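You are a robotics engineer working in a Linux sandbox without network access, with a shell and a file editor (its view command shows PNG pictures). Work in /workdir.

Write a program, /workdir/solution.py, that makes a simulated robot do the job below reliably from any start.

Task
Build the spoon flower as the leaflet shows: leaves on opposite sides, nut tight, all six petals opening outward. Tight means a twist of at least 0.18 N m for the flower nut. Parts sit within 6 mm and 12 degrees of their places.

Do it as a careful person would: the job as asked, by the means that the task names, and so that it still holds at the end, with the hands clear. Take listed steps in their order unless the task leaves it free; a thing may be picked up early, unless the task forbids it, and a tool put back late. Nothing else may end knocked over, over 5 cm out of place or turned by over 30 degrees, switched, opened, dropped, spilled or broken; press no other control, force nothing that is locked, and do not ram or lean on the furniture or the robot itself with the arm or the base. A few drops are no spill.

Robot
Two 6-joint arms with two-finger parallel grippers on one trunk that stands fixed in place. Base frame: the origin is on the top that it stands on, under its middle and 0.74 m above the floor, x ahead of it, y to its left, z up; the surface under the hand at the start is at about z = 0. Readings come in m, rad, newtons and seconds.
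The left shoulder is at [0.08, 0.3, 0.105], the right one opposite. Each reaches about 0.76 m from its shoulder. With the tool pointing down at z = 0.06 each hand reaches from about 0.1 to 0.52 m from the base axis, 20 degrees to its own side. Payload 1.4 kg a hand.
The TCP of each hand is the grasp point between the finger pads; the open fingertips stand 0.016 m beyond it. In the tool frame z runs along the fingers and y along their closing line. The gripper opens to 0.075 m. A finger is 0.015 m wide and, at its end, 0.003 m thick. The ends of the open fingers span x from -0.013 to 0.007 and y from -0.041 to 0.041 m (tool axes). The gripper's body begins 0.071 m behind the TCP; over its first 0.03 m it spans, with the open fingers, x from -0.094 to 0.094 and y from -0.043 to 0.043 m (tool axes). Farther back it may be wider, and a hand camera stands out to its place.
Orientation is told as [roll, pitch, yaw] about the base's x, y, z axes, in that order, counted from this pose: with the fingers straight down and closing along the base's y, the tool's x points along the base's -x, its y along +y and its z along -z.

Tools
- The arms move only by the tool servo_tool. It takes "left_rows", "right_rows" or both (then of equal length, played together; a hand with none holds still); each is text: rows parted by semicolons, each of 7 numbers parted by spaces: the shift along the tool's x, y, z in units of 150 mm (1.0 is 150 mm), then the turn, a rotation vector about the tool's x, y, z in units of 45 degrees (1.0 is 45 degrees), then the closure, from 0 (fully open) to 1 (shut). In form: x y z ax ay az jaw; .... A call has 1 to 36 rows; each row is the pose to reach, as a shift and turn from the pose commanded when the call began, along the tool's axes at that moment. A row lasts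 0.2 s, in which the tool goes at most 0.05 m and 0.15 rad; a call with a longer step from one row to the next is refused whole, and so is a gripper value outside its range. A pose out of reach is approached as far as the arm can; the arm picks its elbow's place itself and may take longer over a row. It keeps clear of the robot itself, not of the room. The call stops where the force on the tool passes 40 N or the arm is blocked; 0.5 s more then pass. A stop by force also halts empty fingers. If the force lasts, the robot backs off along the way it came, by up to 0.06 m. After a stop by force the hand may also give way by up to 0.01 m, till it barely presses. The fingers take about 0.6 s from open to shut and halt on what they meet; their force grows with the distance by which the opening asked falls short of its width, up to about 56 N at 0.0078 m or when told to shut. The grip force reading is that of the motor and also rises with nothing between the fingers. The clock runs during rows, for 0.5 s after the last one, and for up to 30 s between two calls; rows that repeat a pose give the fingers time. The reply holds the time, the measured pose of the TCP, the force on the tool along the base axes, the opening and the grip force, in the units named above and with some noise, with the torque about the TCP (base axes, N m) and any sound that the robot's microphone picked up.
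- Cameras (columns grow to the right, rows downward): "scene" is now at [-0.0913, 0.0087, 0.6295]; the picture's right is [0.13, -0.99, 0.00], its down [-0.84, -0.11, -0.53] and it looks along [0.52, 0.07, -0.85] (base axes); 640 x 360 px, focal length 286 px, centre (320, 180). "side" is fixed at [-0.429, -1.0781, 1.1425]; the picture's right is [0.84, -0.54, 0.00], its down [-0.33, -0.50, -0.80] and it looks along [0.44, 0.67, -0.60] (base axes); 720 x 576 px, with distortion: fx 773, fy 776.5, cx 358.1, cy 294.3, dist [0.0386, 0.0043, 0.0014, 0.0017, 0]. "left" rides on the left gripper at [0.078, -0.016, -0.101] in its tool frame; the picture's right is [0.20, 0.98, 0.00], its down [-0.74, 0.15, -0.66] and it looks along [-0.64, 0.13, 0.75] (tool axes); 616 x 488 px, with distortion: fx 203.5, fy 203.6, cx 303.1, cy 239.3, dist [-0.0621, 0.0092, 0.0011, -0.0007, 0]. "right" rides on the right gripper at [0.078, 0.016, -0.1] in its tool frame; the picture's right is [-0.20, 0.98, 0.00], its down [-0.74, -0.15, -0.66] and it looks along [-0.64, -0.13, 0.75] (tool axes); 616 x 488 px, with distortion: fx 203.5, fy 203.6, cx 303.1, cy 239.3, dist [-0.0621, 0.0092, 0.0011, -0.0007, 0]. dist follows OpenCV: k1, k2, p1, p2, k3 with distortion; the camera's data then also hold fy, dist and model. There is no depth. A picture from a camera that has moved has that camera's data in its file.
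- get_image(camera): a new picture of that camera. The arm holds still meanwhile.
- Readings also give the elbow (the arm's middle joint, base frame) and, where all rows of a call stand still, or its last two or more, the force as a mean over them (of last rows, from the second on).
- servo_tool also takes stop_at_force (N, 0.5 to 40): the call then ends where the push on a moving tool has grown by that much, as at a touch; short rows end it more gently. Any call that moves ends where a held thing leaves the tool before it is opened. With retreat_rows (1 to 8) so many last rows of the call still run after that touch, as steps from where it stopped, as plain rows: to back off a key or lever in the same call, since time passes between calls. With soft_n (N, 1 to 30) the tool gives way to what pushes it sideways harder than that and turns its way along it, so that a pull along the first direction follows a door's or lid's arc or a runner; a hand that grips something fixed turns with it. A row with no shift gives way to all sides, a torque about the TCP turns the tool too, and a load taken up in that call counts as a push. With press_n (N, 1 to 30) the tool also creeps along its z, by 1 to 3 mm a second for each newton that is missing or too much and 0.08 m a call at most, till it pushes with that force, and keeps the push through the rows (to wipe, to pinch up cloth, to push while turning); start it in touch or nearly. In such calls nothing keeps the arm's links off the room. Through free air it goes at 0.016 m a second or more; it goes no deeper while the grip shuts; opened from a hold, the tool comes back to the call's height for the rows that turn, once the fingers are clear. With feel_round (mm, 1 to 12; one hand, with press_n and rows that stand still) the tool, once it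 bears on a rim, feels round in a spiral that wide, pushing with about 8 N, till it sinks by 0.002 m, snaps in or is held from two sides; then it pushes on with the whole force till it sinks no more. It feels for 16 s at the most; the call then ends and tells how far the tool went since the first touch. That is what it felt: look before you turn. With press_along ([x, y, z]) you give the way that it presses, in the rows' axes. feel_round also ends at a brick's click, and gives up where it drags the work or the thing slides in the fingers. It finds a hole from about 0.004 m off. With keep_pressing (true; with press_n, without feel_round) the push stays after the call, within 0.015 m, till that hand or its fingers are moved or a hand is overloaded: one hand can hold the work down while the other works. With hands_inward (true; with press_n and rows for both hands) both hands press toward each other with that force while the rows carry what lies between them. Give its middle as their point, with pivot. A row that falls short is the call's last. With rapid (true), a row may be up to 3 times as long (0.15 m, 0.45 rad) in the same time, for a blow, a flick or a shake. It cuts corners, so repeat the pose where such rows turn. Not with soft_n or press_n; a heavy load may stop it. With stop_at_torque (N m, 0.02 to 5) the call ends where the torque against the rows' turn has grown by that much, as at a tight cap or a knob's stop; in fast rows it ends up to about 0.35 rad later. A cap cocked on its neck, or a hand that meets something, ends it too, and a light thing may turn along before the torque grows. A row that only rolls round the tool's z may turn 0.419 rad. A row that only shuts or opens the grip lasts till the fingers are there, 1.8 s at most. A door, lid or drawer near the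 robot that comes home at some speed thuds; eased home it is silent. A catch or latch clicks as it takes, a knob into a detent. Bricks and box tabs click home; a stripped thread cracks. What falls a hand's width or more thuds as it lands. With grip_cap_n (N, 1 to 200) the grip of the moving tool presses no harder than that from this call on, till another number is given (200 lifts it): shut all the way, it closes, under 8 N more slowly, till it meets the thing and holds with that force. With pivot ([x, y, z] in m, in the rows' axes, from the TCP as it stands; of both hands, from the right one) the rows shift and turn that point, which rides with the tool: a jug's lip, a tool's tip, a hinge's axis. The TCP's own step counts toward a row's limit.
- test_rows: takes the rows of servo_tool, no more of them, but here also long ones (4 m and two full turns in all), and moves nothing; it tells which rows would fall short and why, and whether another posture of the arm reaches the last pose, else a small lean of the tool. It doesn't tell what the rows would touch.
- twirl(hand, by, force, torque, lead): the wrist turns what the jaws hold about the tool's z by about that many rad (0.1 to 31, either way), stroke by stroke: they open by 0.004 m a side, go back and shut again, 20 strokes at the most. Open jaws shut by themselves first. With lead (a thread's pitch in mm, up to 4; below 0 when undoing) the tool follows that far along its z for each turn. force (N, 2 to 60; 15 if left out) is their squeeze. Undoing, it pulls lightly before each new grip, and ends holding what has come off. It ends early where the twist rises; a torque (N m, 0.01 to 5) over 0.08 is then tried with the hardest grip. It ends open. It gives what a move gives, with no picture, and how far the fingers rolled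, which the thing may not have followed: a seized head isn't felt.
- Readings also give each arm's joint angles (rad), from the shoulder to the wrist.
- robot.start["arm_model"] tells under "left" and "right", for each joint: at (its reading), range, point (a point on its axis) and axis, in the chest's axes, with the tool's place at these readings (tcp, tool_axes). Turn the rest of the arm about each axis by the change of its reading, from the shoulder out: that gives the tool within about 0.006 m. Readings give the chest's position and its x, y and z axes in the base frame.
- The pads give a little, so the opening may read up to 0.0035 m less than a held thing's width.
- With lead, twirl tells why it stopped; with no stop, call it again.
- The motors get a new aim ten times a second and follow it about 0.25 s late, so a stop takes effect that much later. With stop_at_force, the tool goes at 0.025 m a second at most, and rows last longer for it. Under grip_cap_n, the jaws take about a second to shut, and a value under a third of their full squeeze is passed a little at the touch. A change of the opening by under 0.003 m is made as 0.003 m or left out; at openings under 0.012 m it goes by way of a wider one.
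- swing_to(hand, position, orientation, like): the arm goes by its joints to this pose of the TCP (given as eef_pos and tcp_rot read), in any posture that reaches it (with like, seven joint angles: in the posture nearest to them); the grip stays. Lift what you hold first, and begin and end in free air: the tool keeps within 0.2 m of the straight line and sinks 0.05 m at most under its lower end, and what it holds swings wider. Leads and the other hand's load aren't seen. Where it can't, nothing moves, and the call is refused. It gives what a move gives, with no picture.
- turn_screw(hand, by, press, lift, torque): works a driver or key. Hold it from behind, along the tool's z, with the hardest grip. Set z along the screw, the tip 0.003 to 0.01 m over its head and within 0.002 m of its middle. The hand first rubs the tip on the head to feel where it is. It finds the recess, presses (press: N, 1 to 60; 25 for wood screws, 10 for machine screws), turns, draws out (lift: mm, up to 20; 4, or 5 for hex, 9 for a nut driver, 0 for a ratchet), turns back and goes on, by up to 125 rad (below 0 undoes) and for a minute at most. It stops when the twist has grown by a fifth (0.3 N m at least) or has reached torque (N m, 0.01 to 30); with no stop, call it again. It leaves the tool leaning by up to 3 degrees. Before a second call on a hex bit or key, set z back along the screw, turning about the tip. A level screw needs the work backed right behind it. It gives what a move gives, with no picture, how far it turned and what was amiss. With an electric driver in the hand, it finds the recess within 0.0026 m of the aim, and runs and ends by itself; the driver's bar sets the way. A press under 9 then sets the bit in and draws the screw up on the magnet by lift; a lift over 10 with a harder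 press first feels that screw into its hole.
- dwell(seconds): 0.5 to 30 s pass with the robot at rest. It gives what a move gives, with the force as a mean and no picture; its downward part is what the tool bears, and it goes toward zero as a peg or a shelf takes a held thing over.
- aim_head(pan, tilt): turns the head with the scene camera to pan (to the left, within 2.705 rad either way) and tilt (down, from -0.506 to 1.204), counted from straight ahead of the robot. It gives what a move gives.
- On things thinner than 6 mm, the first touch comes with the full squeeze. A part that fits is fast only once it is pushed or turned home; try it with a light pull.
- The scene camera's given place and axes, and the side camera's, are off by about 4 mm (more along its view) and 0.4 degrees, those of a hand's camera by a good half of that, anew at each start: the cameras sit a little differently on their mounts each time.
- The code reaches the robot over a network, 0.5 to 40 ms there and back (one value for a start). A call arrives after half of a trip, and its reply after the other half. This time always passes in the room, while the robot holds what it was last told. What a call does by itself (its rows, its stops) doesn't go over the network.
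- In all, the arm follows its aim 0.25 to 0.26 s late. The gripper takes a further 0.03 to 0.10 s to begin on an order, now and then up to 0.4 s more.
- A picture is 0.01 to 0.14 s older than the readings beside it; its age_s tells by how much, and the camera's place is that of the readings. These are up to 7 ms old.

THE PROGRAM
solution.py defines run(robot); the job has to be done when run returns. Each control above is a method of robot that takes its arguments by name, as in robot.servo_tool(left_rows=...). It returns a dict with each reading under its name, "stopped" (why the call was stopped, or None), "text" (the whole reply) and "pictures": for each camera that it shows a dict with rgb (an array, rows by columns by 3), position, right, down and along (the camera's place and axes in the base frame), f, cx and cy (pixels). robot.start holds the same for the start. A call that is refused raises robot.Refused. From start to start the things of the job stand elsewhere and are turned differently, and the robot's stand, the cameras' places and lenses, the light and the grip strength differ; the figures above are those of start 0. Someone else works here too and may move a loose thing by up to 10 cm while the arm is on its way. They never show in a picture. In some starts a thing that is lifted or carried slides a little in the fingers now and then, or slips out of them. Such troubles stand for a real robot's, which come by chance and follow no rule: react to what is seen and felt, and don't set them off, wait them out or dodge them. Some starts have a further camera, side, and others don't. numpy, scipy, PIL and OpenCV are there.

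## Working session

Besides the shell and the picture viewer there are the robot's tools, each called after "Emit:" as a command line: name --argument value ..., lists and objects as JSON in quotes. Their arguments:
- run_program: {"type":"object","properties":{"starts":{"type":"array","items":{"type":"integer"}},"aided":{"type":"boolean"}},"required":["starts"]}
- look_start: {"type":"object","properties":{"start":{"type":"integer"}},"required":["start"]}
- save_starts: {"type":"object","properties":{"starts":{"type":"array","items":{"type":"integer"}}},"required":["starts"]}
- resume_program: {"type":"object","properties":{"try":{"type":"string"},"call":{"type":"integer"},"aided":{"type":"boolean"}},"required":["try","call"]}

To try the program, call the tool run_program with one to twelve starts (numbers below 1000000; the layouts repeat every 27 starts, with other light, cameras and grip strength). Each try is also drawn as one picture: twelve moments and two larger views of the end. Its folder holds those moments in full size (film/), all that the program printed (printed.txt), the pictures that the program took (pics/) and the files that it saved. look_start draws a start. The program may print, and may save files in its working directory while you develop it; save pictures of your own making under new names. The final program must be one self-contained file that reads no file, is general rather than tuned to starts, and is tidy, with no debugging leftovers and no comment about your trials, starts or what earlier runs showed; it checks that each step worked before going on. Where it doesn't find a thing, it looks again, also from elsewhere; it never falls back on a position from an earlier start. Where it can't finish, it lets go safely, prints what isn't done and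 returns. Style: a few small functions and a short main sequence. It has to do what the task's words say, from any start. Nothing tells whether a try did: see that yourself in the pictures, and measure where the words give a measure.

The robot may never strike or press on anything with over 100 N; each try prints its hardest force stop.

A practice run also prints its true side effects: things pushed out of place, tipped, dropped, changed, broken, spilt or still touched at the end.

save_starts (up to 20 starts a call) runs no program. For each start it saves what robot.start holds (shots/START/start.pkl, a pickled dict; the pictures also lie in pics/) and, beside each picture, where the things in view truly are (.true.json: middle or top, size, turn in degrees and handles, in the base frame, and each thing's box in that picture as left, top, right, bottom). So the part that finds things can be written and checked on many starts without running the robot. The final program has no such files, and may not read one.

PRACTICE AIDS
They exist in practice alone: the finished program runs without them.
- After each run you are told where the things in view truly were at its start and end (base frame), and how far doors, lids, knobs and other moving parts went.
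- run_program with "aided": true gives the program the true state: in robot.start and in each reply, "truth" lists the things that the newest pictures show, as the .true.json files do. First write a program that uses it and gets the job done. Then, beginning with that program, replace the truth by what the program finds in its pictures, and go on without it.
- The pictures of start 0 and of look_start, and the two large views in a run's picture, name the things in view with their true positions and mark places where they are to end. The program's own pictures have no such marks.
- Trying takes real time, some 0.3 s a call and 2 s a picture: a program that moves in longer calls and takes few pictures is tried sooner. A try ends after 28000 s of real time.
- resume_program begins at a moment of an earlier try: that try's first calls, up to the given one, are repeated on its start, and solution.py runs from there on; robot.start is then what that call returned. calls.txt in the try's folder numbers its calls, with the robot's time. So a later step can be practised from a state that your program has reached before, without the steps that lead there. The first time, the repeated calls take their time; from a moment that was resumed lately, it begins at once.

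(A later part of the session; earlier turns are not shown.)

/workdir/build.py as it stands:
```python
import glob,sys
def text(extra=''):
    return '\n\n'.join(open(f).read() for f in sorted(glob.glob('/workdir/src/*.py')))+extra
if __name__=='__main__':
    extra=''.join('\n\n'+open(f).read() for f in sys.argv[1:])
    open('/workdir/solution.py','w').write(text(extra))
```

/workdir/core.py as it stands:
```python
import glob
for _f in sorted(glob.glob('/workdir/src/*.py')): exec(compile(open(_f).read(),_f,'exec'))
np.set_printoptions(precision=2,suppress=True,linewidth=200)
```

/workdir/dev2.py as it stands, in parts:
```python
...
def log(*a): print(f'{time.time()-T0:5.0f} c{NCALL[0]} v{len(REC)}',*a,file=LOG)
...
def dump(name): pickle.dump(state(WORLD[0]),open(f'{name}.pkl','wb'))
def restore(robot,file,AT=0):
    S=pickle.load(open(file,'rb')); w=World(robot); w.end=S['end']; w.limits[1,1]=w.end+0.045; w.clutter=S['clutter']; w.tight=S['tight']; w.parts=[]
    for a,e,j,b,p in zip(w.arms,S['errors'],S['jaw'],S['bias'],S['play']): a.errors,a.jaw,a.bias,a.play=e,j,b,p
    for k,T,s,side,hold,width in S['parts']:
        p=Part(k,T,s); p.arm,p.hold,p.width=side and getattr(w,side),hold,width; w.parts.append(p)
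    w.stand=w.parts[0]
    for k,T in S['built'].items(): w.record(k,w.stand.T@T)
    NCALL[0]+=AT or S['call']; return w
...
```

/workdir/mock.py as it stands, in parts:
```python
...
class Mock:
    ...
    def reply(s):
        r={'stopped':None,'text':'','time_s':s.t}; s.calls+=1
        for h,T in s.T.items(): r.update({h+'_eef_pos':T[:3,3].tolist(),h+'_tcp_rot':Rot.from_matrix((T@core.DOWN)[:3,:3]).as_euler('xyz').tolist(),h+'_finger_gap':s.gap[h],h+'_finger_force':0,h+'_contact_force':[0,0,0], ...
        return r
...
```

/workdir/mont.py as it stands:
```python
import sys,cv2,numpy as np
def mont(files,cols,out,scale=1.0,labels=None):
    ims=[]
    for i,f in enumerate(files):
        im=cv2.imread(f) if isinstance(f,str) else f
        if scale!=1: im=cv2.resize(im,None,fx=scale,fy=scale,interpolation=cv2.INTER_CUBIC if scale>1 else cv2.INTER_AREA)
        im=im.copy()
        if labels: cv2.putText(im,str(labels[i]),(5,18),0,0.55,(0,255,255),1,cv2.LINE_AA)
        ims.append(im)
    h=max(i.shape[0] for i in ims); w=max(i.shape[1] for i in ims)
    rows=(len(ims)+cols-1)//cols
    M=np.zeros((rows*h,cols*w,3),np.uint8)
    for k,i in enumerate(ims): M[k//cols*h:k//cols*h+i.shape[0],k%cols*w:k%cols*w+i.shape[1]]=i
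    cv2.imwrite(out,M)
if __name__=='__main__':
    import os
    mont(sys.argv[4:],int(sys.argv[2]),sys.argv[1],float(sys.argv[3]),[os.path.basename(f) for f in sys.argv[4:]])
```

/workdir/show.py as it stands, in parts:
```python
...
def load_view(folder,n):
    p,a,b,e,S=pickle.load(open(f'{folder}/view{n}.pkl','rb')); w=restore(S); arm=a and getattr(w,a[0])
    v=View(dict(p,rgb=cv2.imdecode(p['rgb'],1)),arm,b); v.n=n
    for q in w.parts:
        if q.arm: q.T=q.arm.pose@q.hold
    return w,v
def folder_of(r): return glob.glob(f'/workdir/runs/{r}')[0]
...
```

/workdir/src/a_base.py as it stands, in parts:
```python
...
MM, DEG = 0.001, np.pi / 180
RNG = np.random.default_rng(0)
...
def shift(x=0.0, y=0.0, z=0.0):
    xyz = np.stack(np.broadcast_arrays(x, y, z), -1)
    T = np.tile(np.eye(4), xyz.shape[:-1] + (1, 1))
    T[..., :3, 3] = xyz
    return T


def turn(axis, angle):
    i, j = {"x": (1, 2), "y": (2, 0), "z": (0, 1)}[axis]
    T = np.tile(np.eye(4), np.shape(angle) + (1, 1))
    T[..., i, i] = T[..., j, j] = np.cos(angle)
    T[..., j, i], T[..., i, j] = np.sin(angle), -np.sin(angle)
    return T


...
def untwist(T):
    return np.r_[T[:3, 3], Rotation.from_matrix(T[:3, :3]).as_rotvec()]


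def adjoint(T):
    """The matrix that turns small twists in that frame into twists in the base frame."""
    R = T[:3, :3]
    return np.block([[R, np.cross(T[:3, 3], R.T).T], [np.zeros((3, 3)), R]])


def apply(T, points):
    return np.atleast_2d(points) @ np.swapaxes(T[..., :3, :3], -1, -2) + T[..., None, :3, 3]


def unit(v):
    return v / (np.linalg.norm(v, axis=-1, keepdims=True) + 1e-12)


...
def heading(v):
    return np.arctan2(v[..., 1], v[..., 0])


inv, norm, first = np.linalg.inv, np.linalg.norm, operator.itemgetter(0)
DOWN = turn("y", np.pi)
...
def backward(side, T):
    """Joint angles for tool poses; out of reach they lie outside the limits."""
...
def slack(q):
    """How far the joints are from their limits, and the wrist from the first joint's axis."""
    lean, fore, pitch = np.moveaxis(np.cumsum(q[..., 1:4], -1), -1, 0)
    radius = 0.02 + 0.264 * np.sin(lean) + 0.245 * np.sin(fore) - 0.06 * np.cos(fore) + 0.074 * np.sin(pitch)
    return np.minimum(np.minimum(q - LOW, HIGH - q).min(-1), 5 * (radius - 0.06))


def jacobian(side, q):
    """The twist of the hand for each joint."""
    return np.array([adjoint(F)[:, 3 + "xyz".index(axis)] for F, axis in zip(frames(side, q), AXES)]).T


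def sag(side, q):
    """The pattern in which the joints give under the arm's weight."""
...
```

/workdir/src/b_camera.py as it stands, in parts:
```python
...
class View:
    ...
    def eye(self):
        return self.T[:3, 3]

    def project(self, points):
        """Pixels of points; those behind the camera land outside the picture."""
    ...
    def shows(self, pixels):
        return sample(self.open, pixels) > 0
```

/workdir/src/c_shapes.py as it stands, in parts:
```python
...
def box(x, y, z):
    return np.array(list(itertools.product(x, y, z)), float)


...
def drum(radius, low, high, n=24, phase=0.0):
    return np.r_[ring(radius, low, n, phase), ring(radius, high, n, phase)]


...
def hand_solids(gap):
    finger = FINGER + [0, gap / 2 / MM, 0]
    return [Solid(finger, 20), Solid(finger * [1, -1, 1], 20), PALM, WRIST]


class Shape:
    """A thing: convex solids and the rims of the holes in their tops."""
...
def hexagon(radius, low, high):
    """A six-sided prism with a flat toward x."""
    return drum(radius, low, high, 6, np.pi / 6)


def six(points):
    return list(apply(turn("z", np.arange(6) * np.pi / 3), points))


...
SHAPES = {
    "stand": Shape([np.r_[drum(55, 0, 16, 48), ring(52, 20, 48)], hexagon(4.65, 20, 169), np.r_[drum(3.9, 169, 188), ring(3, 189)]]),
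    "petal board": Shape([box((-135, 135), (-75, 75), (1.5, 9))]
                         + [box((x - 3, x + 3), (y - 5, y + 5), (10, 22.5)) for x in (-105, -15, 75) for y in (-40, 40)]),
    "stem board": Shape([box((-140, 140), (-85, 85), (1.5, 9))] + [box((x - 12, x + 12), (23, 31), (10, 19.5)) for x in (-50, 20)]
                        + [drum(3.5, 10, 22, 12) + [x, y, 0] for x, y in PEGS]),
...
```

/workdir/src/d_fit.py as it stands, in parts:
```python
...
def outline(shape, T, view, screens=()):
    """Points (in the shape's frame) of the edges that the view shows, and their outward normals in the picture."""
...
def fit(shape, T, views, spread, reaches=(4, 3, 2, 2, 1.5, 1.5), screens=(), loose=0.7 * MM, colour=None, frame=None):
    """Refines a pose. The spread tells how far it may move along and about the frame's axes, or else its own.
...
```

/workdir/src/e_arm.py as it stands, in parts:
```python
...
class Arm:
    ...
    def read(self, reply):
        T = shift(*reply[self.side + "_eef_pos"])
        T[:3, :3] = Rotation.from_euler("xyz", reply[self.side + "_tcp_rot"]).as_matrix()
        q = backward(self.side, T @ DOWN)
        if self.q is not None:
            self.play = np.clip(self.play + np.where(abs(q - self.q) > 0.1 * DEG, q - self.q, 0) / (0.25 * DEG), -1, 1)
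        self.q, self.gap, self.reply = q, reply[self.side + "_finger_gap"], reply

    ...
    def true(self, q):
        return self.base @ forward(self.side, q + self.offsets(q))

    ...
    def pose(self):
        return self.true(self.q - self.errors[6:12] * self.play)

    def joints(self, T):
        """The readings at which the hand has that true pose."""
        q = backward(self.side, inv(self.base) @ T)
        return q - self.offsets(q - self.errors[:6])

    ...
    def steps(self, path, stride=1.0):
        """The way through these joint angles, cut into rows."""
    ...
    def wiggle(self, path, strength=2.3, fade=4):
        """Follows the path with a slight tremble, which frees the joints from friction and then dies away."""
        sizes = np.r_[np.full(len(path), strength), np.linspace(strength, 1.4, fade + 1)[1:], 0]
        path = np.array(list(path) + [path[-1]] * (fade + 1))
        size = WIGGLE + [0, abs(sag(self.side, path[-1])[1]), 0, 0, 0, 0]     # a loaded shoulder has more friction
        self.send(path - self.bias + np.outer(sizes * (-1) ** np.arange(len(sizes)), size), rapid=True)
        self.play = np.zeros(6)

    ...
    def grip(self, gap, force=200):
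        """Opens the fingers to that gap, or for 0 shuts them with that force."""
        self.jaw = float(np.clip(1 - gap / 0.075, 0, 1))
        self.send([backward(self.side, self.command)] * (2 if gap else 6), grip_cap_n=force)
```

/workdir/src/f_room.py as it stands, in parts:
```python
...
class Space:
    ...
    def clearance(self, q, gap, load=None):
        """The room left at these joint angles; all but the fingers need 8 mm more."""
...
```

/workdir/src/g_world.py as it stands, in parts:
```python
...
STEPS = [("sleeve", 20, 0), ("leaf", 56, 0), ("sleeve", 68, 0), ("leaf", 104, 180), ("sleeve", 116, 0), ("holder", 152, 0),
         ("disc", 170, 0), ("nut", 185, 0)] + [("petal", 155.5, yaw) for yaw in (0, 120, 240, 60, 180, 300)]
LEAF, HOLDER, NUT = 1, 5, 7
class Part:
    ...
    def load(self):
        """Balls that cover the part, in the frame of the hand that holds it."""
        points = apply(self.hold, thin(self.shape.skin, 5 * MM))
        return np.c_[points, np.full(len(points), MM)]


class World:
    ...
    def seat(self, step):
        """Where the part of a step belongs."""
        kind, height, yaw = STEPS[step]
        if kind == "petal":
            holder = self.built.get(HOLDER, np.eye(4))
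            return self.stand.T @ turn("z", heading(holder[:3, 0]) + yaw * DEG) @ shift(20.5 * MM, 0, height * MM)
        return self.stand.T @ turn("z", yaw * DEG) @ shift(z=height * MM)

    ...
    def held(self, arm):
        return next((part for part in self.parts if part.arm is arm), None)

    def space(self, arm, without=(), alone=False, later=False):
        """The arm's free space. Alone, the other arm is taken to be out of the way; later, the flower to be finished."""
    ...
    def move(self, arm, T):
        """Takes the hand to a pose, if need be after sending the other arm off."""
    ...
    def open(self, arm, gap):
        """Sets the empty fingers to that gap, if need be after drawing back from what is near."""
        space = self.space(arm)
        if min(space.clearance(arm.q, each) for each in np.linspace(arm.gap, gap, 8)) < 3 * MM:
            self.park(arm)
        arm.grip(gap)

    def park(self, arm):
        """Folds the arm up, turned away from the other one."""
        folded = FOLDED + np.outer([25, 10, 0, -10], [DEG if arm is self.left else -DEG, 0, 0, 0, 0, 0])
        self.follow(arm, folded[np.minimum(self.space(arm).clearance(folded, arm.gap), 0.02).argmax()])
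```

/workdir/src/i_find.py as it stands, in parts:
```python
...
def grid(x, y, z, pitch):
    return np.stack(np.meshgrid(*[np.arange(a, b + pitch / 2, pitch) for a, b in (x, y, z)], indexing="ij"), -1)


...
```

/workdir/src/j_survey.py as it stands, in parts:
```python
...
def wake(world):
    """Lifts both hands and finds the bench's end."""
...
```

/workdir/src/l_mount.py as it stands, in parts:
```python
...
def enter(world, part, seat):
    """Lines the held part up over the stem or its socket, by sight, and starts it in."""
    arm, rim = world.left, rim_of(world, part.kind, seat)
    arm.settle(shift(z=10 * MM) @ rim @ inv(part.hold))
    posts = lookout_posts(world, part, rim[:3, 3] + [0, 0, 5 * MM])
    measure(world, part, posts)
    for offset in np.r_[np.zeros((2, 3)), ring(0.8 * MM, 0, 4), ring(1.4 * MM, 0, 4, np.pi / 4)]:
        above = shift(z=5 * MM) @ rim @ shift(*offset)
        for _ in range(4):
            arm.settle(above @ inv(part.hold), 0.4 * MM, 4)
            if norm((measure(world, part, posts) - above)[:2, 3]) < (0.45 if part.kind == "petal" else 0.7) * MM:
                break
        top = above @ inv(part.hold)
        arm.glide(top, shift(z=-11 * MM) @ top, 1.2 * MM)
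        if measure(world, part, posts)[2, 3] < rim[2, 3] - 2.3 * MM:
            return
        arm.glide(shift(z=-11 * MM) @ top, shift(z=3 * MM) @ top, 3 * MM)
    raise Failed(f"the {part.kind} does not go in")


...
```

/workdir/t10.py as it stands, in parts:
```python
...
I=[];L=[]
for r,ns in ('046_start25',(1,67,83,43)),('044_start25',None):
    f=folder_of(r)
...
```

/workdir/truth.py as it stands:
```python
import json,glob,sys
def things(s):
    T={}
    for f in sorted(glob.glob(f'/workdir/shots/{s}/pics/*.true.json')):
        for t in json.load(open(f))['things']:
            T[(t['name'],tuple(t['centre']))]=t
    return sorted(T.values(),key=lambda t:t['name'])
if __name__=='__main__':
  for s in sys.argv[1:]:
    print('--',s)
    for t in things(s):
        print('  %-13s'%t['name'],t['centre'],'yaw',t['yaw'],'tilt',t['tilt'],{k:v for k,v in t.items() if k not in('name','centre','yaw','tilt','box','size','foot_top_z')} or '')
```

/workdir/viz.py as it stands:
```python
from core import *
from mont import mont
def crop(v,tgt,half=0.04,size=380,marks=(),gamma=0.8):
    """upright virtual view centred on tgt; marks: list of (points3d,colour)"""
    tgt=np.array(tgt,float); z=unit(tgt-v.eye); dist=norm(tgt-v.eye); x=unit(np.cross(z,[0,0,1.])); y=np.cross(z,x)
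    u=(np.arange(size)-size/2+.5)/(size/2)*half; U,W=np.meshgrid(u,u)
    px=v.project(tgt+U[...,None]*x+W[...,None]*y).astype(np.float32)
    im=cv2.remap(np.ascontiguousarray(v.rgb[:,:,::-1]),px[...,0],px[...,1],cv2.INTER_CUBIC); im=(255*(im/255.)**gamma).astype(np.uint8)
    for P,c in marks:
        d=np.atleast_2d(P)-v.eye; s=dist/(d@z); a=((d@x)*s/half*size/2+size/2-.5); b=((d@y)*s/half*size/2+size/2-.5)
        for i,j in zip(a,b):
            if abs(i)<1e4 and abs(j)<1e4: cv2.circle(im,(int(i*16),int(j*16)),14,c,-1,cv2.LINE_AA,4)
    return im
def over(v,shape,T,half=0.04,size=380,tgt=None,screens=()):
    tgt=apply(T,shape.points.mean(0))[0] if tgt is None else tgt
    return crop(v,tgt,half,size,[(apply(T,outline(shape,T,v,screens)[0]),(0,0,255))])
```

View /workdir/v/a.png

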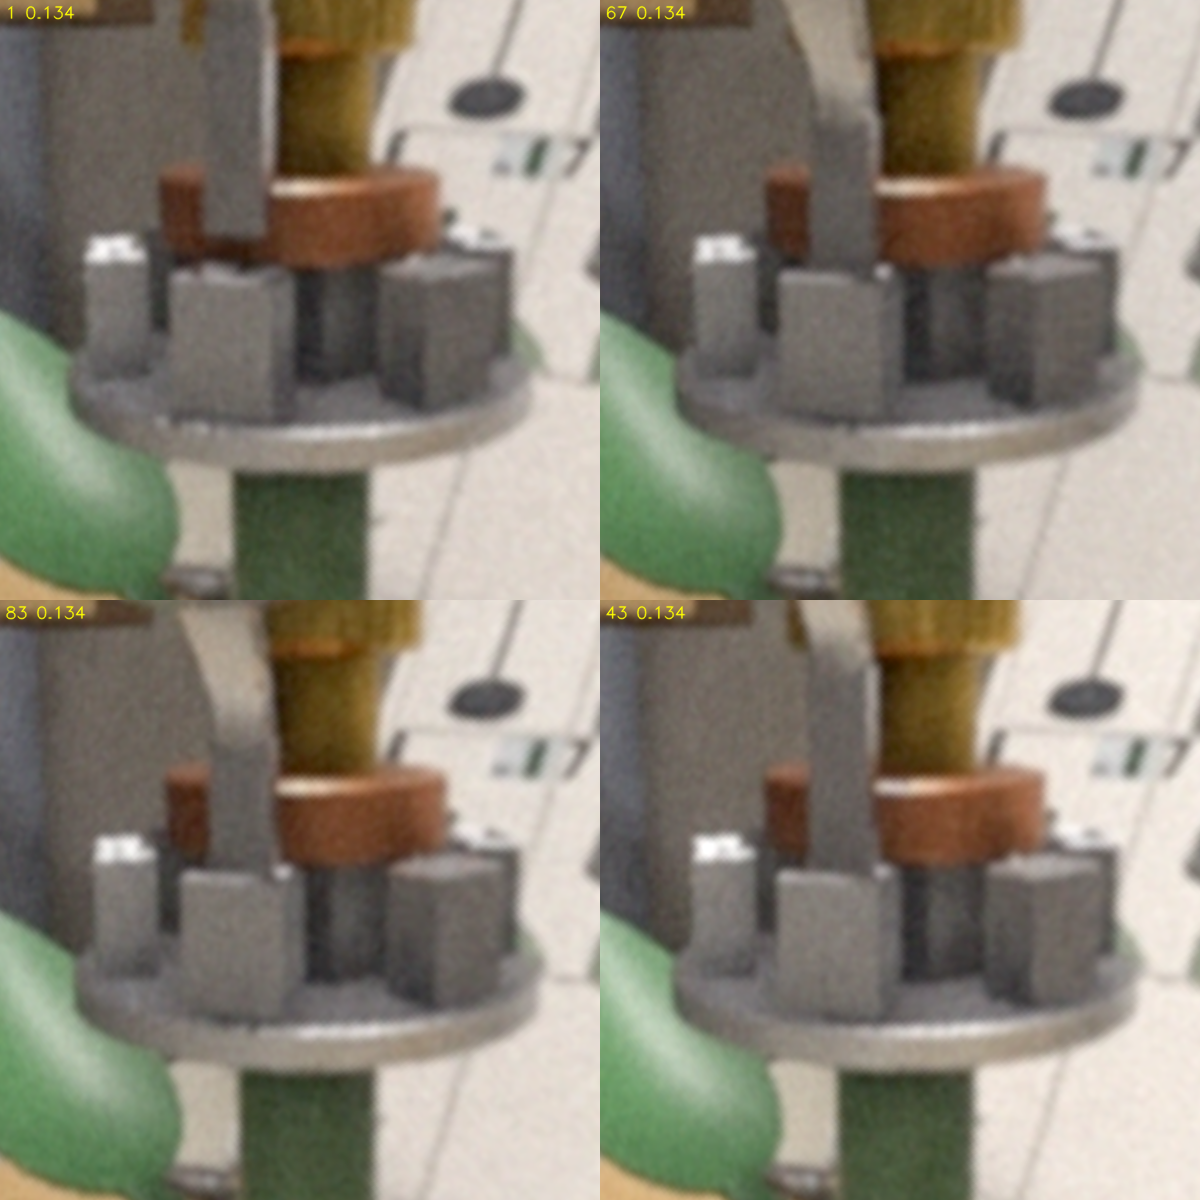

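```bash
cd /workdir; python3 - <<'E'
import json,glob
seen={}
for f in glob.glob('shots/*/pics/*.true.json')[:60]:
    for t in json.load(open(f)) if isinstance(json.load(open(f)),list) else json.load(open(f))['things']:
        seen.setdefault(t['name'],[]).append(t)
for k,v in seen.items():
    if any(s in k for s in('holder','spoon','disc','nut','sleeve','stand')): print(k,{a:b for a,b in v[0].items()})
E
cat > t11.py <<'E'
"""refit the holder's shape (mounted, with disc and nut)"""
from show import *
U=np.repeat([MM,DEG],3); sets=[]
f=folder_of('044_start25'); N=len(glob.glob(f+'/view*.pkl')); seen=[]
for n in range(53,N):
    w,v=load_view(f,n)
    if NUT not in w.built or not w.tight: continue
    p=apply(w.stand.T,[0,0,.165])[0]; d=norm(v.eye-p)
    if d>0.19 or not v.shows(v.project(p)) or any(norm(v.eye-e)<0.012 for e in seen): continue
    seen.append(v.eye); part=w.held(w.left)
    scr=[(SHAPES[STEPS[k][0]].solids,w.stand.T@T) for k,T in w.built.items() if k!=HOLDER]+[(hand_solids(w.left.gap),w.left.pose)]+([(part.shape.solids,w.left.pose@part.hold)] if part else [])
    sets.append([v,w.stand.T@w.built[HOLDER],scr]); print(n,v.arm.side,round(d,3),round(heading(v.eye-p)/DEG),round(np.arcsin(unit(v.eye-p)[2])/DEG),end='; ')
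print(len(sets))
def make(p):
    R,t,ri,ro,hw,h,hub,hh=p
    return Shape([drum(R,0,t,48),hexagon(hub,t,hh)]+six(box((ri,ro),(-hw,hw),(t,h))))
p=np.array([26,4.3,17.4,23.6,5,18,12.5,18]); step=np.array([.25,.25,.25,.25,.25,.3,.4,.4])
def score(p,keep=False):
    sh=make(p); tot=[]
    for s in sets:
        T,met=fit(sh,s[1],[s[0]],np.array([2,2,2,.3,.3,1.5])*U,(5,4,3,2,2,1.5,1.5) if keep else (1.5,1.5),s[2],loose=0.01*MM); tot.append(met.mean())
        if keep: s[1]=T
    return np.mean(tot)
T0=[s[1] for s in sets]
for it in range(6):
    score(p,True); best=score(p); print(it,round(best,4),p.round(2).tolist(),'depth',np.mean([(s[1]-T)[:3,3]@unit(T[:3,3]-s[0].eye)/MM for s,T in zip(sets,T0)]).round(2),'yaw',np.mean([untwist(inv(T)@s[1])[5]/DEG for s,T in zip(sets,T0)]).round(2),flush=True)
    for i in range(len(p)):
        a,b=[score(p+d*step*np.eye(len(p))[i]) for d in(-1,1)]; c=a+b-2*best
        d=np.clip((a-b)/(2*c),-1,1) if c<0 else np.sign(b-a); q=p+d*step*np.eye(len(p))[i]; s=score(q)
        if s>best: p,best=q,s
sh=make(p); mont([crop(s[0],apply(s[1],[0,0,.01])[0],0.032,400,[(apply(s[1],outline(sh,s[1],s[0],s[2])[0]),(0,0,255))]) for s in sets[::max(1,len(sets)//9)][:9]],3,'v/a.png',1)
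E
OMP_NUM_THREADS=1 timeout 550 python3 t11.py
```

```text
stem sleeve {'name': 'stem sleeve', 'centre': [0.412, -0.257, 0.018], 'size': [0.016, 0.016, 0.036], 'yaw': 81.0, 'tilt': 0, 'foot_top_z': [0.0, 0.036], 'box': [194, 226, 207, 244]}
spoon leaf {'name': 'spoon leaf', 'centre': [0.455, -0.047, 0.022], 'size': [0.095, 0.036, 0.046], 'yaw': -81.0, 'tilt': 20, 'foot_top_z': [-0.016, 0.06], 'box': [234, 293, 283, 326]}
petal holder {'name': 'petal holder', 'centre': [0.355, -0.237, 0.009], 'size': [0.052, 0.052, 0.018], 'yaw': -85.0, 'tilt': 0, 'foot_top_z': [0.0, 0.018], 'box': [216, 214, 244, 240]}
centre disc {'name': 'centre disc', 'centre': [0.527, -0.145, 0.009], 'size': [0.03, 0.03, 0.008], 'yaw': -175.0, 'tilt': 22, 'foot_top_z': [0.0, 0.019], 'box': [185, 299, 203, 317]}
spoon petal {'name': 'spoon petal', 'centre': [0.16, -0.031, 0.003], 'size': [0.044, 0.036, 0.077], 'yaw': -139.0, 'tilt': 58, 'foot_top_z': [-0.036, 0.042], 'box': [360, 206, 378, 241]}
flower nut {'name': 'flower nut', 'centre': [0.186, 0.134, 0.013], 'size': [0.025, 0.025, 0.026], 'yaw': -84.0, 'tilt': 0, 'foot_top_z': [0.0, 0.026], 'box': [419, 263, 434, 280]}
spool nut {'name': 'spool nut', 'centre': [0.38, -0.4, 0.098], 'size': [0.031, 0.031, 0.015], 'yaw': -90.0, 'tilt': 0, 'foot_top_z': [0.091, 0.106]}
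shaft nut {'name': 'shaft nut', 'centre': [0.368, -0.33, 0.082], 'size': [0.023, 0.023, 0.018], 'yaw': -90.0, 'tilt': 0, 'foot_top_z': [0.073, 0.091], 'box': [533, 558, 551, 580]}
guard nut {'name': 'guard nut', 'centre': [0.368, -0.278, 0.108], 'size': [0.024, 0.024, 0.019], 'yaw': -90.0, 'tilt': 0, 'foot_top_z': [0.099, 0.118]}
```

```bash
cd /workdir; python3 - <<'E'
s=open('t11.py').read()
s=s.replace("    w,v=load_view(f,n)\n    if NUT","    P,_,_,_,S=pickle.load(open(f'{f}/view{n}.pkl','rb'))\n    if not S['tight'] or norm(P['position']-S['parts'][0][1][:3,3]-[0,0,.165])>0.19 or any(norm(P['position']-e)<0.02 for e in raw): continue\n    raw.append(np.array(P['position'])); w,v=load_view(f,n)\n    if NUT").replace("seen=[]\n","seen=[]; raw=[]\n").replace("print(len(sets))","print(len(sets),flush=True)").replace("range(6):\n    score","range(4):\n    score")
s=s.replace("return Shape([drum(R,0,t,48)","Solid.skin=lambda s,*a:s.points\n    return Shape([drum(R,0,t,48)")
open('t11.py','w').write(s)
E
time OMP_NUM_THREADS=1 timeout 200 python3 -u t11.py
```

```text
58 right 0.122 -157 39; 59 left 0.132 75 26; 63 left 0.184 148 31; 64 right 0.136 -122 17; 65 right 0.173 -53 17; 66 left 0.148 133 16; 102 left 0.13 104 40; 103 right 0.167 -175 15; 106 left 0.11 153 32; 107 right 0.106 -121 17; 136 right 0.106 178 38; 137 right 0.177 -69 33; 141 left 0.162 158 29; 146 right 0.138 -169 34; 153 left 0.153 156 22; 272 right 0.174 -175 8; 275 right 0.179 -166 31; 17
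0 0.3825 [26.0, 4.3, 17.4, 23.6, 5.0, 18.0, 12.5, 18.0] depth -0.21 yaw 0.64
1 0.4534 [26.25, 4.3, 17.4, 23.85, 5.25, 18.03, 12.18, 18.0] depth -0.38 yaw 0.52
2 0.5197 [26.5, 4.3, 17.65, 24.1, 5.25, 18.03, 12.58, 18.0] depth -0.44 yaw 0.43
3 0.5539 [26.75, 4.32, 17.65, 24.14, 5.25, 18.29, 12.58, 17.6] depth -0.44 yaw 0.47
real	1m4.573s
user	1m4.153s
sys	0m0.181s
```

```bash
cd /workdir; sed -i 's/^p=np.array(\[26,4.3,17.4,23.6,5,18,12.5,18\])/p=np.array([26.75,4.3,17.8,24.3,5.35,18.3,12.6,17.6])/' t11.py; time OMP_NUM_THREADS=1 timeout 200 python3 -u t11.py | tail -4; grep -h "closed\|take" runs/04[234]*/log.txt | cut -c1-90 | head -40
```

```text
0 0.4786 [26.75, 4.3, 17.8, 24.3, 5.35, 18.3, 12.6, 17.6] depth -0.02 yaw 0.39
1 0.5401 [26.83, 4.44, 17.8, 24.21, 5.29, 18.3, 12.2, 17.6] depth -0.05 yaw 0.53
2 0.5615 [26.87, 4.44, 17.76, 24.21, 5.29, 18.47, 12.6, 17.83] depth -0.06 yaw 0.61
3 0.5717 [26.93, 4.42, 17.83, 24.25, 5.29, 18.47, 12.6, 18.23] depth -0.05 yaw 0.62
  123 c166 v0   take left sleeve [ 83.49 112.18  20.05] tilt 45 rel 45 merit 11.6
  135 c178 v1    closed [68 69] gap 14.9 moved [-0.3   2.27 -0.42  0.09 -0.17 -2.1 ] miss 
  187 c219 v6   take left leaf [ 432.81 -152.25   21.76] tilt 39 rel 55 merit 5.9
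  203 c236 v7    closed [54 63] gap 17.2 moved [-1.46  0.25 -1.16 -0.11 -0.12 -0.25] miss 
  212 c243 v7   take left leaf [172.81 -89.26  11.54] tilt 12 rel 25 merit 9.0
  225 c258 v8    closed [63 63] gap 17.2 moved [ 0.23  1.25  0.37  0.11 -0.16  0.13] miss 
  143 c318 v2   take left sleeve [138.88  71.57  19.66] tilt 45 rel 45 merit 11.6
  153 c331 v3    closed [68 69] gap 15.8 moved [-0.42 -1.15 -0.14 -0.23  0.14  1.92] miss 
    9 c319 v0   take left sleeve [138.88  71.57  19.66] tilt 45 rel 45 merit 11.6
   20 c332 v1    closed [72 72] gap 15.8 moved [-0.94 -0.92 -0.25 -0.08  0.12  0.77] miss 
   80 c386 v9   take right leaf [194.37 144.17  11.79] tilt 12 rel 25 merit 5.2
   95 c404 v10    closed [60 61] gap 17.2 moved [-0.91 -0.63 -0.19 -0.   -0.25 -0.1 ] miss
  105 c412 v10   take left leaf [205.18 100.31  11.54] tilt 48 rel 30 merit 7.7
  115 c426 v11    closed [30 35] gap 17.2 moved [-0.27 -0.39  0.29  0.    0.25  0.26] miss
  179 c473 v19   take left sleeve [302.39 -24.19  28.92] tilt 45 rel 45 merit 11.6
  192 c488 v20    closed [70 70] gap 15.8 moved [ 0.36  0.18 -0.25  0.05  0.01 -0.08] miss
  231 c526 v28   take left holder [ 312.71 -253.27    9.48] tilt 40 rel 40 merit 11.2
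  243 c543 v29    closed [34 48] gap 47.9 moved [ 2.54 -0.26 -0.36  0.02  0.    0.03] miss
  312 c594 v40   take right disc [ 517.1  -216.58    4.88] tilt 10 rel 10 merit 5.5
  324 c608 v41    closed [73 74] gap 30.7 moved [-0.38 -0.53  0.15 -0.03  0.03 -0.23] miss
  336 c615 v41   take left disc [198.14  51.99   4.  ] tilt 25 rel 25 merit 8.0
  350 c633 v42    closed [59 63] gap 28.7 moved [-1.84 -0.08  0.33 -0.1   0.01  0.96] miss
  384 c658 v47   take left nut [461.54  94.69  12.36] tilt 30 rel 30 merit 10.3
  396 c673 v48    closed [70 71] gap 25.1 moved [-1.37  0.24 -0.36 -0.18 -0.29  0.54] miss
  697 c867 v60   take left petal [450.39 284.31  13.61] tilt 38 rel 96 merit 7.7
  708 c879 v61    closed [59 60] gap 5.0 moved [ 0.25  1.16  0.88  0.75 -0.27 -0.37] miss 
  724 c890 v61   take right petal [163.86 -79.59   2.43] tilt 28 rel 30 merit 8.5
  736 c906 v62    closed [23 45] gap 5.0 moved [-1.99  2.03 -2.23  0.75 -0.06 -0.47] miss 
  755 c921 v63    closed [45 49] gap 6.3 moved [ 0.31  0.91  0.49  0.03 -0.06 -1.92] miss 
 1019 c1074 v104   take left petal [429.1  385.59   4.62] tilt 13 rel 48 merit 5.4
 1029 c1086 v105    closed [31 26] gap 5.0 moved [-0.61  1.08 -0.17  0.75  0.36 -0.53] mis
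 1045 c1098 v105   take left petal [133.62 -81.75   2.43] tilt 2 rel 60 merit 10.6
 1057 c1113 v106    closed [47 47] gap 34.7 moved [-0.71  0.76 -1.16  0.45  0.05 -0.17] mi
 1201 c1216 v138   take left petal [387.59 231.12  10.76] tilt 2 rel 44 merit 2.3
 1213 c1229 v139    closed [68 66] gap 34.7 moved [ 0.17  0.34  0.22  0.38  0.13 -0.77] mi
 1223 c1237 v139   take right petal [159.19 129.63   2.43] tilt 14 rel 72 merit 10.6
 1237 c1253 v140    closed [60 62] gap 5.3 moved [ 0.12 -1.26  0.52 -0.26  0.06  0.29] mis
 1260 c1268 v141    closed [36 33] gap 6.9 moved [-2.56 -1.1  -0.92 -0.77  0.62  0.06] mis
real	1m4.014s
user	1m3.832s
sys	0m0.148s
```

View /workdir/v/a.png

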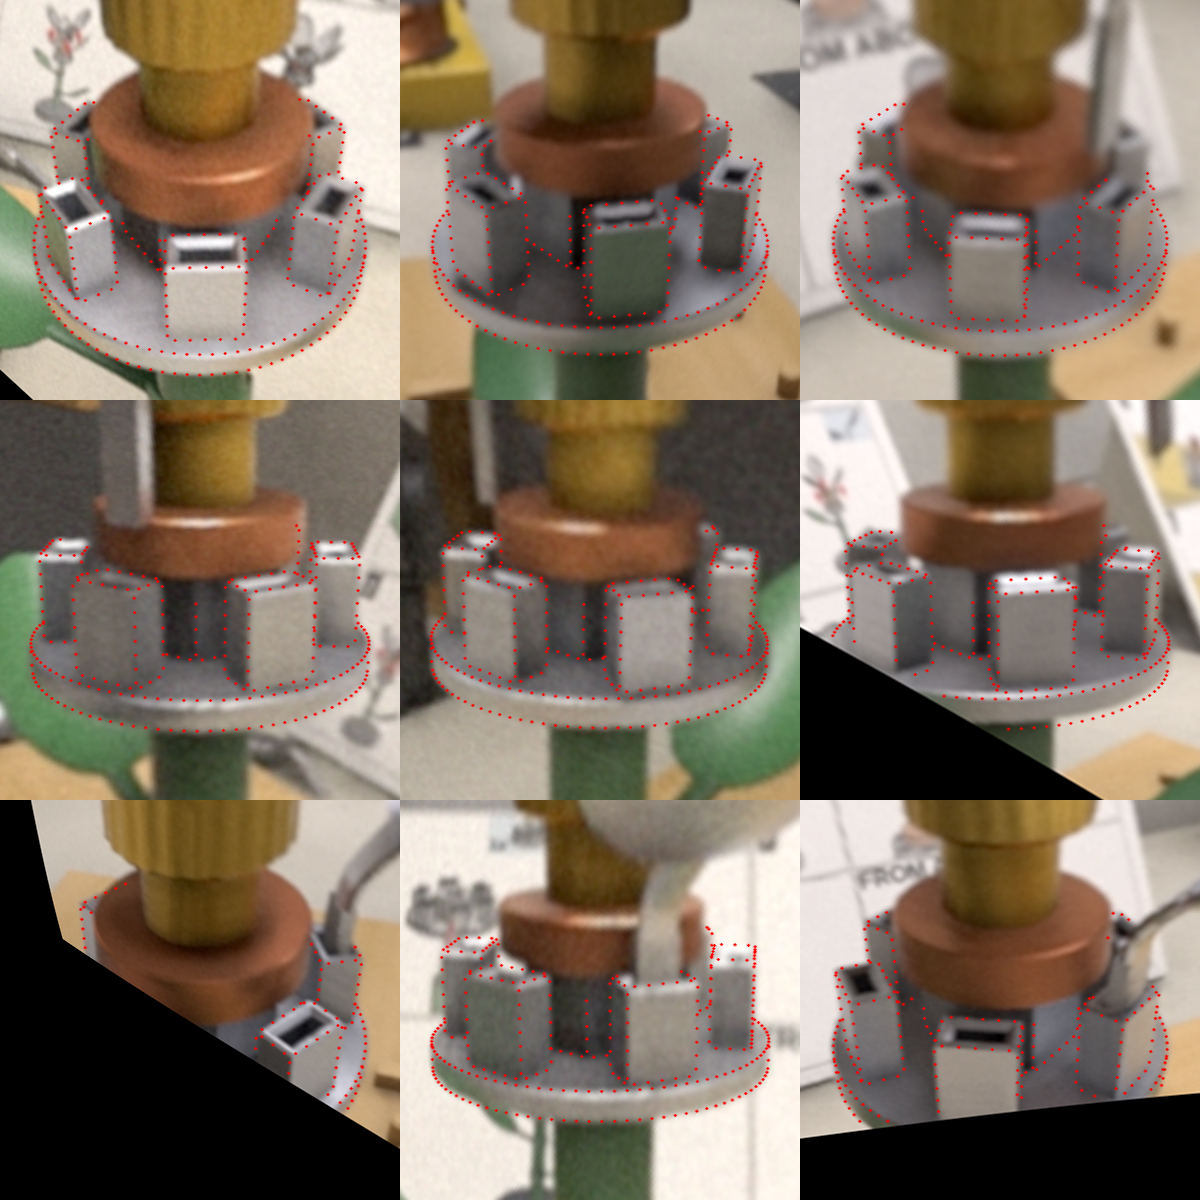

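```bash
cd /workdir; python3 - <<'E'
import pickle,numpy as np
for f in 'dither','pulse','free25':
    d=pickle.load(open(f+'.pkl','rb')); print(f,type(d),len(d)); x=d[0] if isinstance(d,(list,tuple)) else d
    print(str(x)[:700]); print()
E
ls runs/044_start25/stop*; sed -n 1,60p dev.py
```

```text
dither <class 'dict'> 42
{(0.6, 0, 1): array([[0.27360059, 1.49916873, 0.30093943, 0.73492031, 1.09595996,
        0.97883938]]), (0.6, 0, -1): array([[-0.15475572, -1.236972  , -1.49575179, -1.50331217, -0.7909258 ,
        -0.8738015 ]]), (0.6, 1.0, 1): array([[ 0.15747505,  1.47721075,  0.84000426,  1.22985724,  0.93982332,
         0.93657954],
       [ 0.1625653 ,  1.14390687, -0.09521321,  0.59616847,  0.31211504,
         0.16122519],
       [ 0.22352721,  1.22439121,  0.1137619 ,  0.43494236,  0.24258461,
         0.22317021],
       [ 0.19919963,  1.21859023,  0.10336074,  0.42886329,  0.22009519,
         0.06040093],
       [ 0.19063139,  1.09719387, -0.12748354,  0.20447719,  0.21796907,
         0.04957

pulse <class 'list'> 252
(array([ 0.        ,  0.02644836, -0.03347678,  0.01126274,  0.01165584,
        0.01263459]), array([ 0.        ,  0.06702064, -0.03316126,  0.03558552,  0.03377146,
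        0.03514172]), array([ 0.002737  ,  0.02708434, -0.01609999,  0.00649532,  0.01362512,
        0.01367148]))

free25 <class 'tuple'> 3
{'left': <old_views.FakeArm object at 0x7f3ff33ffe00>, 'right': <old_views.FakeArm object at 0x7f3ff2d77890>}

runs/044_start25/stop843.pkl
runs/044_start25/stop850.pkl
import numpy as np, pickle, os, time, atexit
from kin import *
class Logged:
    def __init__(s,robot):
        s._r=robot; s.start=robot.start; s.Refused=robot.Refused; s.log=[('start',{},s._strip(robot.start))]; s.note={}
    def _strip(s,r):
        r=dict(r); r['pictures']={c:{k:v for k,v in p.items() if k!='rgb'} for c,p in r.get('pictures',{}).items()}
        return r
    def save(s): pickle.dump(s.log,open('log.pkl','wb'))
    def __getattr__(s,n):
        def f(**k):
            r=getattr(s._r,n)(**k); s.log.append((n,dict(k,**s.note),s._strip(r))); s.note={}
            if n=='get_image':
                import cv2
                os.makedirs('im',exist_ok=True); cv2.imwrite('im/%04d.png'%(len(s.log)-1),r['pictures'][k['camera']]['rgb'][:,:,::-1])
            return r
        return f
class Arm:
    def __init__(s,robot,h):
        s.r=robot; s.h=h; s.last=robot.start
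        s.p,s.R=s.read(); s.jaw=0.
    def read(s): return np.array(s.last[s.h+'_eef_pos']),rpy2R(s.last[s.h+'_tcp_rot'])
    def q(s): return canon(s.h,s.last[s.h+'_joint angles'])
    def sync(s):
        p,R=s.read()
        s.last=s.r.swing_to(hand=s.h,position=list(map(float,p)),orientation=list(map(float,R2rpy(R)))); s.p,s.R=p,R
    def play(s,poses,jaw=None,**k):
        s.jaw=s.jaw if jaw is None else jaw
        for i in range(0,len(poses),36):
            ch=poses[i:i+36]
            rows=';'.join(' '.join('%.6f'%v for v in [*(s.R.T@(p-s.p)/0.15),*(Rot.from_matrix(s.R.T@R).as_rotvec()/(np.pi/4)),s.jaw]) for p,R in ch)
            s.r.note={'cmd':ch[-1],'h':s.h}
            s.last=s.r.servo_tool(**{s.h+'_rows':rows},**k); s.p,s.R=ch[-1]
            bad=[(a,b) for a,b in s.last.items() if 'reach' in a or 'short' in a]
            if s.last['stopped'] or bad: print('!!',s.last['stopped'],bad)
        return s.last
    def go(s,p,R=None,jaw=None,step=0.04,hold=0,**k):
        R=s.R if R is None else R; p=np.array(p,float)
        w=Rot.from_matrix(s.R.T@R).as_rotvec()
        n=max(1,int(np.ceil(max(np.linalg.norm(p-s.p)/step,np.linalg.norm(w)/0.13))))
        ts=list(np.arange(1,n+1)/n)+[1]*hold
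        return s.play([(s.p+(p-s.p)*t,s.R@Rot.from_rotvec(w*t).as_matrix()) for t in ts],jaw,**k)
    def goq(s,q,jaw=None,hold=0):
        q0=ik(s.h,s.p,s.R); n=1
        while True:
            P=[fk(s.h,q0+(q-q0)*t) for t in np.linspace(0,1,n+1)]
            if all(np.linalg.norm(a[0]-b[0])<0.042 and Rot.from_matrix(a[1].T@b[1]).magnitude()<0.135 for a,b in zip(P,P[1:])): break
            n+=1
        return s.play(P[1:]+[P[-1]]*hold,jaw)
    def pic(s): s.last=s.r.get_image(camera=s.h); return s.last['pictures'][s.h]
```

```bash
cd /workdir; ls runs/*/log.pkl | tr '\n' ' '; cat > t12.py <<'E'
from core import *
import pickle,glob
X=[];Y=[];Q=[]
for f in glob.glob('runs/*/log.pkl'):
    for n,k,r in pickle.load(open(f,'rb')):
        if n=='servo_tool' and 'cmd' in k and not r['stopped']:
            h=k['h']; T=shift(*r[h+'_eef_pos']); T[:3,:3]=Rotation.from_euler('xyz',r[h+'_tcp_rot']).as_matrix(); T=T@DOWN; q=backward(h,T)
            C=shift(*k['cmd'][0]); C[:3,:3]=k['cmd'][1]; c=backward(h,C)
            if abs(c-q).max()>5*DEG: continue
            F=np.array(r[h+'_contact_force']); M=np.array(r[h+'_wrist_torque'])+np.cross(T[:3,3],F)
            X.append(c-q); Y.append(jacobian(h,q).T@np.r_[F,M]); Q.append(sag(h,q))
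X,Y,Q=map(np.array,(X,Y,Q)); print(len(X))
for j in range(6):
    A=np.c_[X[:,j],Q[:,j],np.ones(len(X))]; c=np.linalg.lstsq(A,-Y[:,j],rcond=None)[0]; print(j+1,c,'res',(A@c+Y[:,j]).std().round(3),'sd',Y[:,j].std().round(3),'sd dq',(X[:,j].std()/DEG).round(2))
E
OMP_NUM_THREADS=1 python3 t12.py
```

```text
runs/005_start0/log.pkl runs/005_start25/log.pkl runs/006_start25/log.pkl runs/007_start25/log.pkl runs/008_start25/log.pkl runs/009_start25/log.pkl 450
1 [16.52  0.   -0.03] res 0.267 sd 0.291 sd dq 0.4
2 [-17.71 -66.3    0.2 ] res 0.397 sd 0.47 sd dq 0.65
3 [51.39 -6.87  0.01] res 0.495 sd 0.977 sd dq 0.94
4 [-11.12  -9.78  -0.02] res 0.584 sd 0.635 sd dq 1.29
5 [-2.01 -9.13 -0.  ] res 0.123 sd 0.126 sd dq 0.91
6 [ 2.8  0.  -0. ] res 0.065 sd 0.077 sd dq 0.86
```

```bash
cd /workdir; cat > t12.py <<'E'
from show import *
w=restore('runs/045_start25/ready.pkl'); a=w.left; p=w.held(a); T=a.pose@p.hold; R=w.seat(8)[:3,:3]
J=(adjoint(inv(T))@jacobian('left',a.q))[:3]; print(a.q/DEG); print(J/MM)
for K in [80,80,80,10,10,10],[80,80,80,40,10,10],[80,80,80,20,10,10],[80,80,80,40,40,15],[1/.37,1/.6,1/1.05,1/1,1/.9,1/.95]:
    C=J/np.array(K)@J.T; print(K,'drift per 5.5',C[:,2]/C[2,2]*5.5,'N/mm',1/C[2,2]/1000, 'force dir if stuck',unit(inv(C)[:,2]))
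E
OMP_NUM_THREADS=1 python3 t12.py; python3 truth.py 2>/dev/null | head -5; python3 - <<'E'
import json,glob
for s in (25,):
    seen={}
    for f in glob.glob(f'/workdir/shots/{s}/pics/*.true.json'):
        d=json.load(open(f))
        for t in d if isinstance(d,list) else d['things']: seen[t['name'],tuple(t['centre'])]=t['size']
    for k in seen: print(k,seen[k])
E
```

```text
[-53.57 -21.   109.28  40.28 -12.7   36.9 ]
[[-310.33  -14.77   36.85   51.17  190.52  -84.66]
 [-167.07   66.34 -175.03 -239.83  119.2    -1.47]
 [   0.95 -318.74 -412.4  -169.05  -61.9    50.37]]
[80, 80, 80, 10, 10, 10] drift per 5.5 [-2.08  3.15  5.5 ] N/mm 0.1451280870121209 force dir if stuck [ 0.47 -0.47  0.75]
[80, 80, 80, 40, 10, 10] drift per 5.5 [-2.27  1.05  5.5 ] N/mm 0.21065216964486722 force dir if stuck [ 0.48 -0.51  0.72]
[80, 80, 80, 20, 10, 10] drift per 5.5 [-2.19  1.93  5.5 ] N/mm 0.18309664906904022 force dir if stuck [ 0.47 -0.48  0.74]
[80, 80, 80, 40, 40, 15] drift per 5.5 [-1.17  1.84  5.5 ] N/mm 0.22855792994684349 force dir if stuck [ 0.42 -0.54  0.73]
[2.7027027027027026, 1.6666666666666667, 0.9523809523809523, 1.0, 1.1111111111111112, 1.0526315789473684] drift per 5.5 [-0.73  1.94  5.5 ] N/mm 0.00364999857843099 force dir if stuck [ 0.45 -0.62  0.64]
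('stem sleeve', (0.086, 0.112, 0.018)) [0.016, 0.016, 0.036]
('stem sleeve', (0.141, 0.072, 0.018)) [0.016, 0.016, 0.036]
('stem sleeve', (0.304, -0.023, 0.028)) [0.016, 0.016, 0.036]
('spoon leaf', (0.197, 0.145, 0.012)) [0.095, 0.036, 0.046]
('spoon leaf', (0.434, -0.151, 0.022)) [0.095, 0.036, 0.046]
('petal holder', (0.315, -0.252, 0.009)) [0.052, 0.052, 0.018]
('centre disc', (0.519, -0.215, 0.004)) [0.03, 0.03, 0.008]
('spoon petal', (0.496, 0.159, 0.003)) [0.044, 0.036, 0.077]
('spoon petal', (0.246, 0.361, 0.007)) [0.044, 0.036, 0.077]
('spoon petal', (0.519, 0.287, 0.004)) [0.044, 0.036, 0.077]
('spoon petal', (0.389, 0.23, 0.011)) [0.044, 0.036, 0.077]
('spoon petal', (0.431, 0.383, 0.003)) [0.044, 0.036, 0.077]
('spoon petal', (0.452, 0.284, 0.013)) [0.044, 0.036, 0.077]
('flower nut', (0.462, 0.095, 0.013)) [0.025, 0.025, 0.026]
('spool nut', (0.38, -0.4, 0.098)) [0.031, 0.031, 0.015]
('petal board', (0.37, 0.28, 0.012)) [0.15, 0.27, 0.023]
```

```bash
cd /workdir; cp x1.py x_petal046.py; cat > x1.py <<'E'
def run(robot):
    world=World(robot); wake(world); arm=world.right; world.park(world.left); arm.grip(0,30); D=[]
    world.clutter=np.vstack([grid((0.29,0.6),(-0.6,0.5),(0,0.2),0.02).reshape(-1,3),grid((0.05,0.3),(0.06,0.5),(0,0.04),0.02).reshape(-1,3)])
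    P=np.array([shift(*RNG.uniform([.12,-.2,0],[.25,0,0]))@turn('z',RNG.uniform(0,2*np.pi))@turn('y',-RNG.uniform(15,45)*DEG)@turn('z',RNG.uniform(-1,1))@DOWN@shift(z=-0.016) for _ in range(3000)])
    q=arm.joints(P); ok=(slack(q)>0.2)&(world.space(arm).clearance(arm.joints(shift(z=0.012)@P),0)>3*MM); P,q=P[ok],q[ok]; pick=[0]
    for _ in range(4): pick.append(np.min([norm(q-q[i],axis=1) for i in pick],0).argmax())
    for T in P[pick]:
        try:
            up=shift(z=0.03)@T; world.move(arm,up); arm.bias*=0
            def go(q,tag):
                arm.wiggle(arm.steps([q],0.2)+[q]*2,3.1,12); D.append((tag,q,arm.q,arm.reply['right_contact_force'],arm.reply['right_wrist_torque'])); log(tag,(q-arm.q)/DEG,arm.reply['right_contact_force'],(arm.pose@shift(z=0.016))[:3,3]/MM)
            go(arm.joints(shift(z=0.02)@T),'free'); go(arm.joints(shift(z=0.012)@T),'free')
            for d in (0,0,-15),(0,0,-30),(8,0,-30),(0,8,-30),(-8,0,-30),(0,-8,-30):
                go(arm.joints(shift(*np.array(d)*MM)@T),'press')
            go(arm.joints(up),'free')
        except Failed as e: log(e)
    pickle.dump(D,open('press.pkl','wb'))
E
python3 build.py dev2.py x1.py
```

```text
(no output)
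```

Emit:
run_program --starts '[25]' --aided true

```text
start 25: the program ran to its end; ended at 130 s after 47 calls; force stops 3, the hardest at 48 N; side effects: none; picture: runs/047_start25/film.png
truly, at the start (base frame, m): stem sleeve middle [0.086, 0.112, 0.018], turned 22.0 degrees; stem sleeve middle [0.141, 0.072, 0.018], turned -142.0 degrees; stem sleeve middle [0.304, -0.023, 0.028], turned 31.0 degrees; spoon leaf middle [0.197, 0.145, 0.012], turned 96.0 degrees; spoon leaf middle [0.434, -0.151, 0.022], turned 9.0 degrees; petal holder middle [0.315, -0.252, 0.009], turned -32.0 degrees; centre disc middle [0.519, -0.215, 0.004], turned -156.0 degrees; spoon petal middle [0.496, 0.159, 0.003], turned -26.0 degrees; spoon petal middle [0.246, 0.361, 0.007], turned 100.0 degrees; spoon petal middle [0.519, 0.287, 0.004], turned 118.0 degrees; spoon petal middle [0.389, 0.23, 0.011], turned 91.0 degrees; spoon petal middle [0.431, 0.383, 0.003], turned 166.0 degrees; spoon petal middle [0.452, 0.284, 0.013], turned -15.0 degrees; flower nut middle [0.462, 0.095, 0.013], turned -166.0 degrees; spool nut middle [0.38, -0.4, 0.098], turned -90.0 degrees; petal board middle [0.37, 0.28, 0.012], turned -90.0 degrees
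truly, at the end (base frame, m): stem sleeve middle [0.086, 0.112, 0.018], turned 22.0 degrees; stem sleeve middle [0.141, 0.072, 0.018], turned -142.0 degrees; stem sleeve middle [0.304, -0.023, 0.028], turned 31.0 degrees; spoon leaf middle [0.197, 0.145, 0.012], turned 96.0 degrees; spoon leaf middle [0.434, -0.151, 0.022], turned 9.0 degrees; petal holder middle [0.315, -0.252, 0.009], turned -32.0 degrees; centre disc middle [0.519, -0.215, 0.004], turned -156.0 degrees; spoon petal middle [0.496, 0.159, 0.003], turned -26.0 degrees; spoon petal middle [0.246, 0.361, 0.007], turned 100.0 degrees; spoon petal middle [0.519, 0.287, 0.004], turned 118.0 degrees; spoon petal middle [0.389, 0.23, 0.011], turned 91.0 degrees; spoon petal middle [0.431, 0.383, 0.003], turned 166.0 degrees; spoon petal middle [0.452, 0.284, 0.013], turned -15.0 degrees; flower nut middle [0.462, 0.095, 0.013], turned -166.0 degrees; stem parts board middle [0.363, -0.072, 0.011], turned -92.0 degrees; flower stand middle [0.36, 0.095, 0.095], turned -90.0 degrees
```

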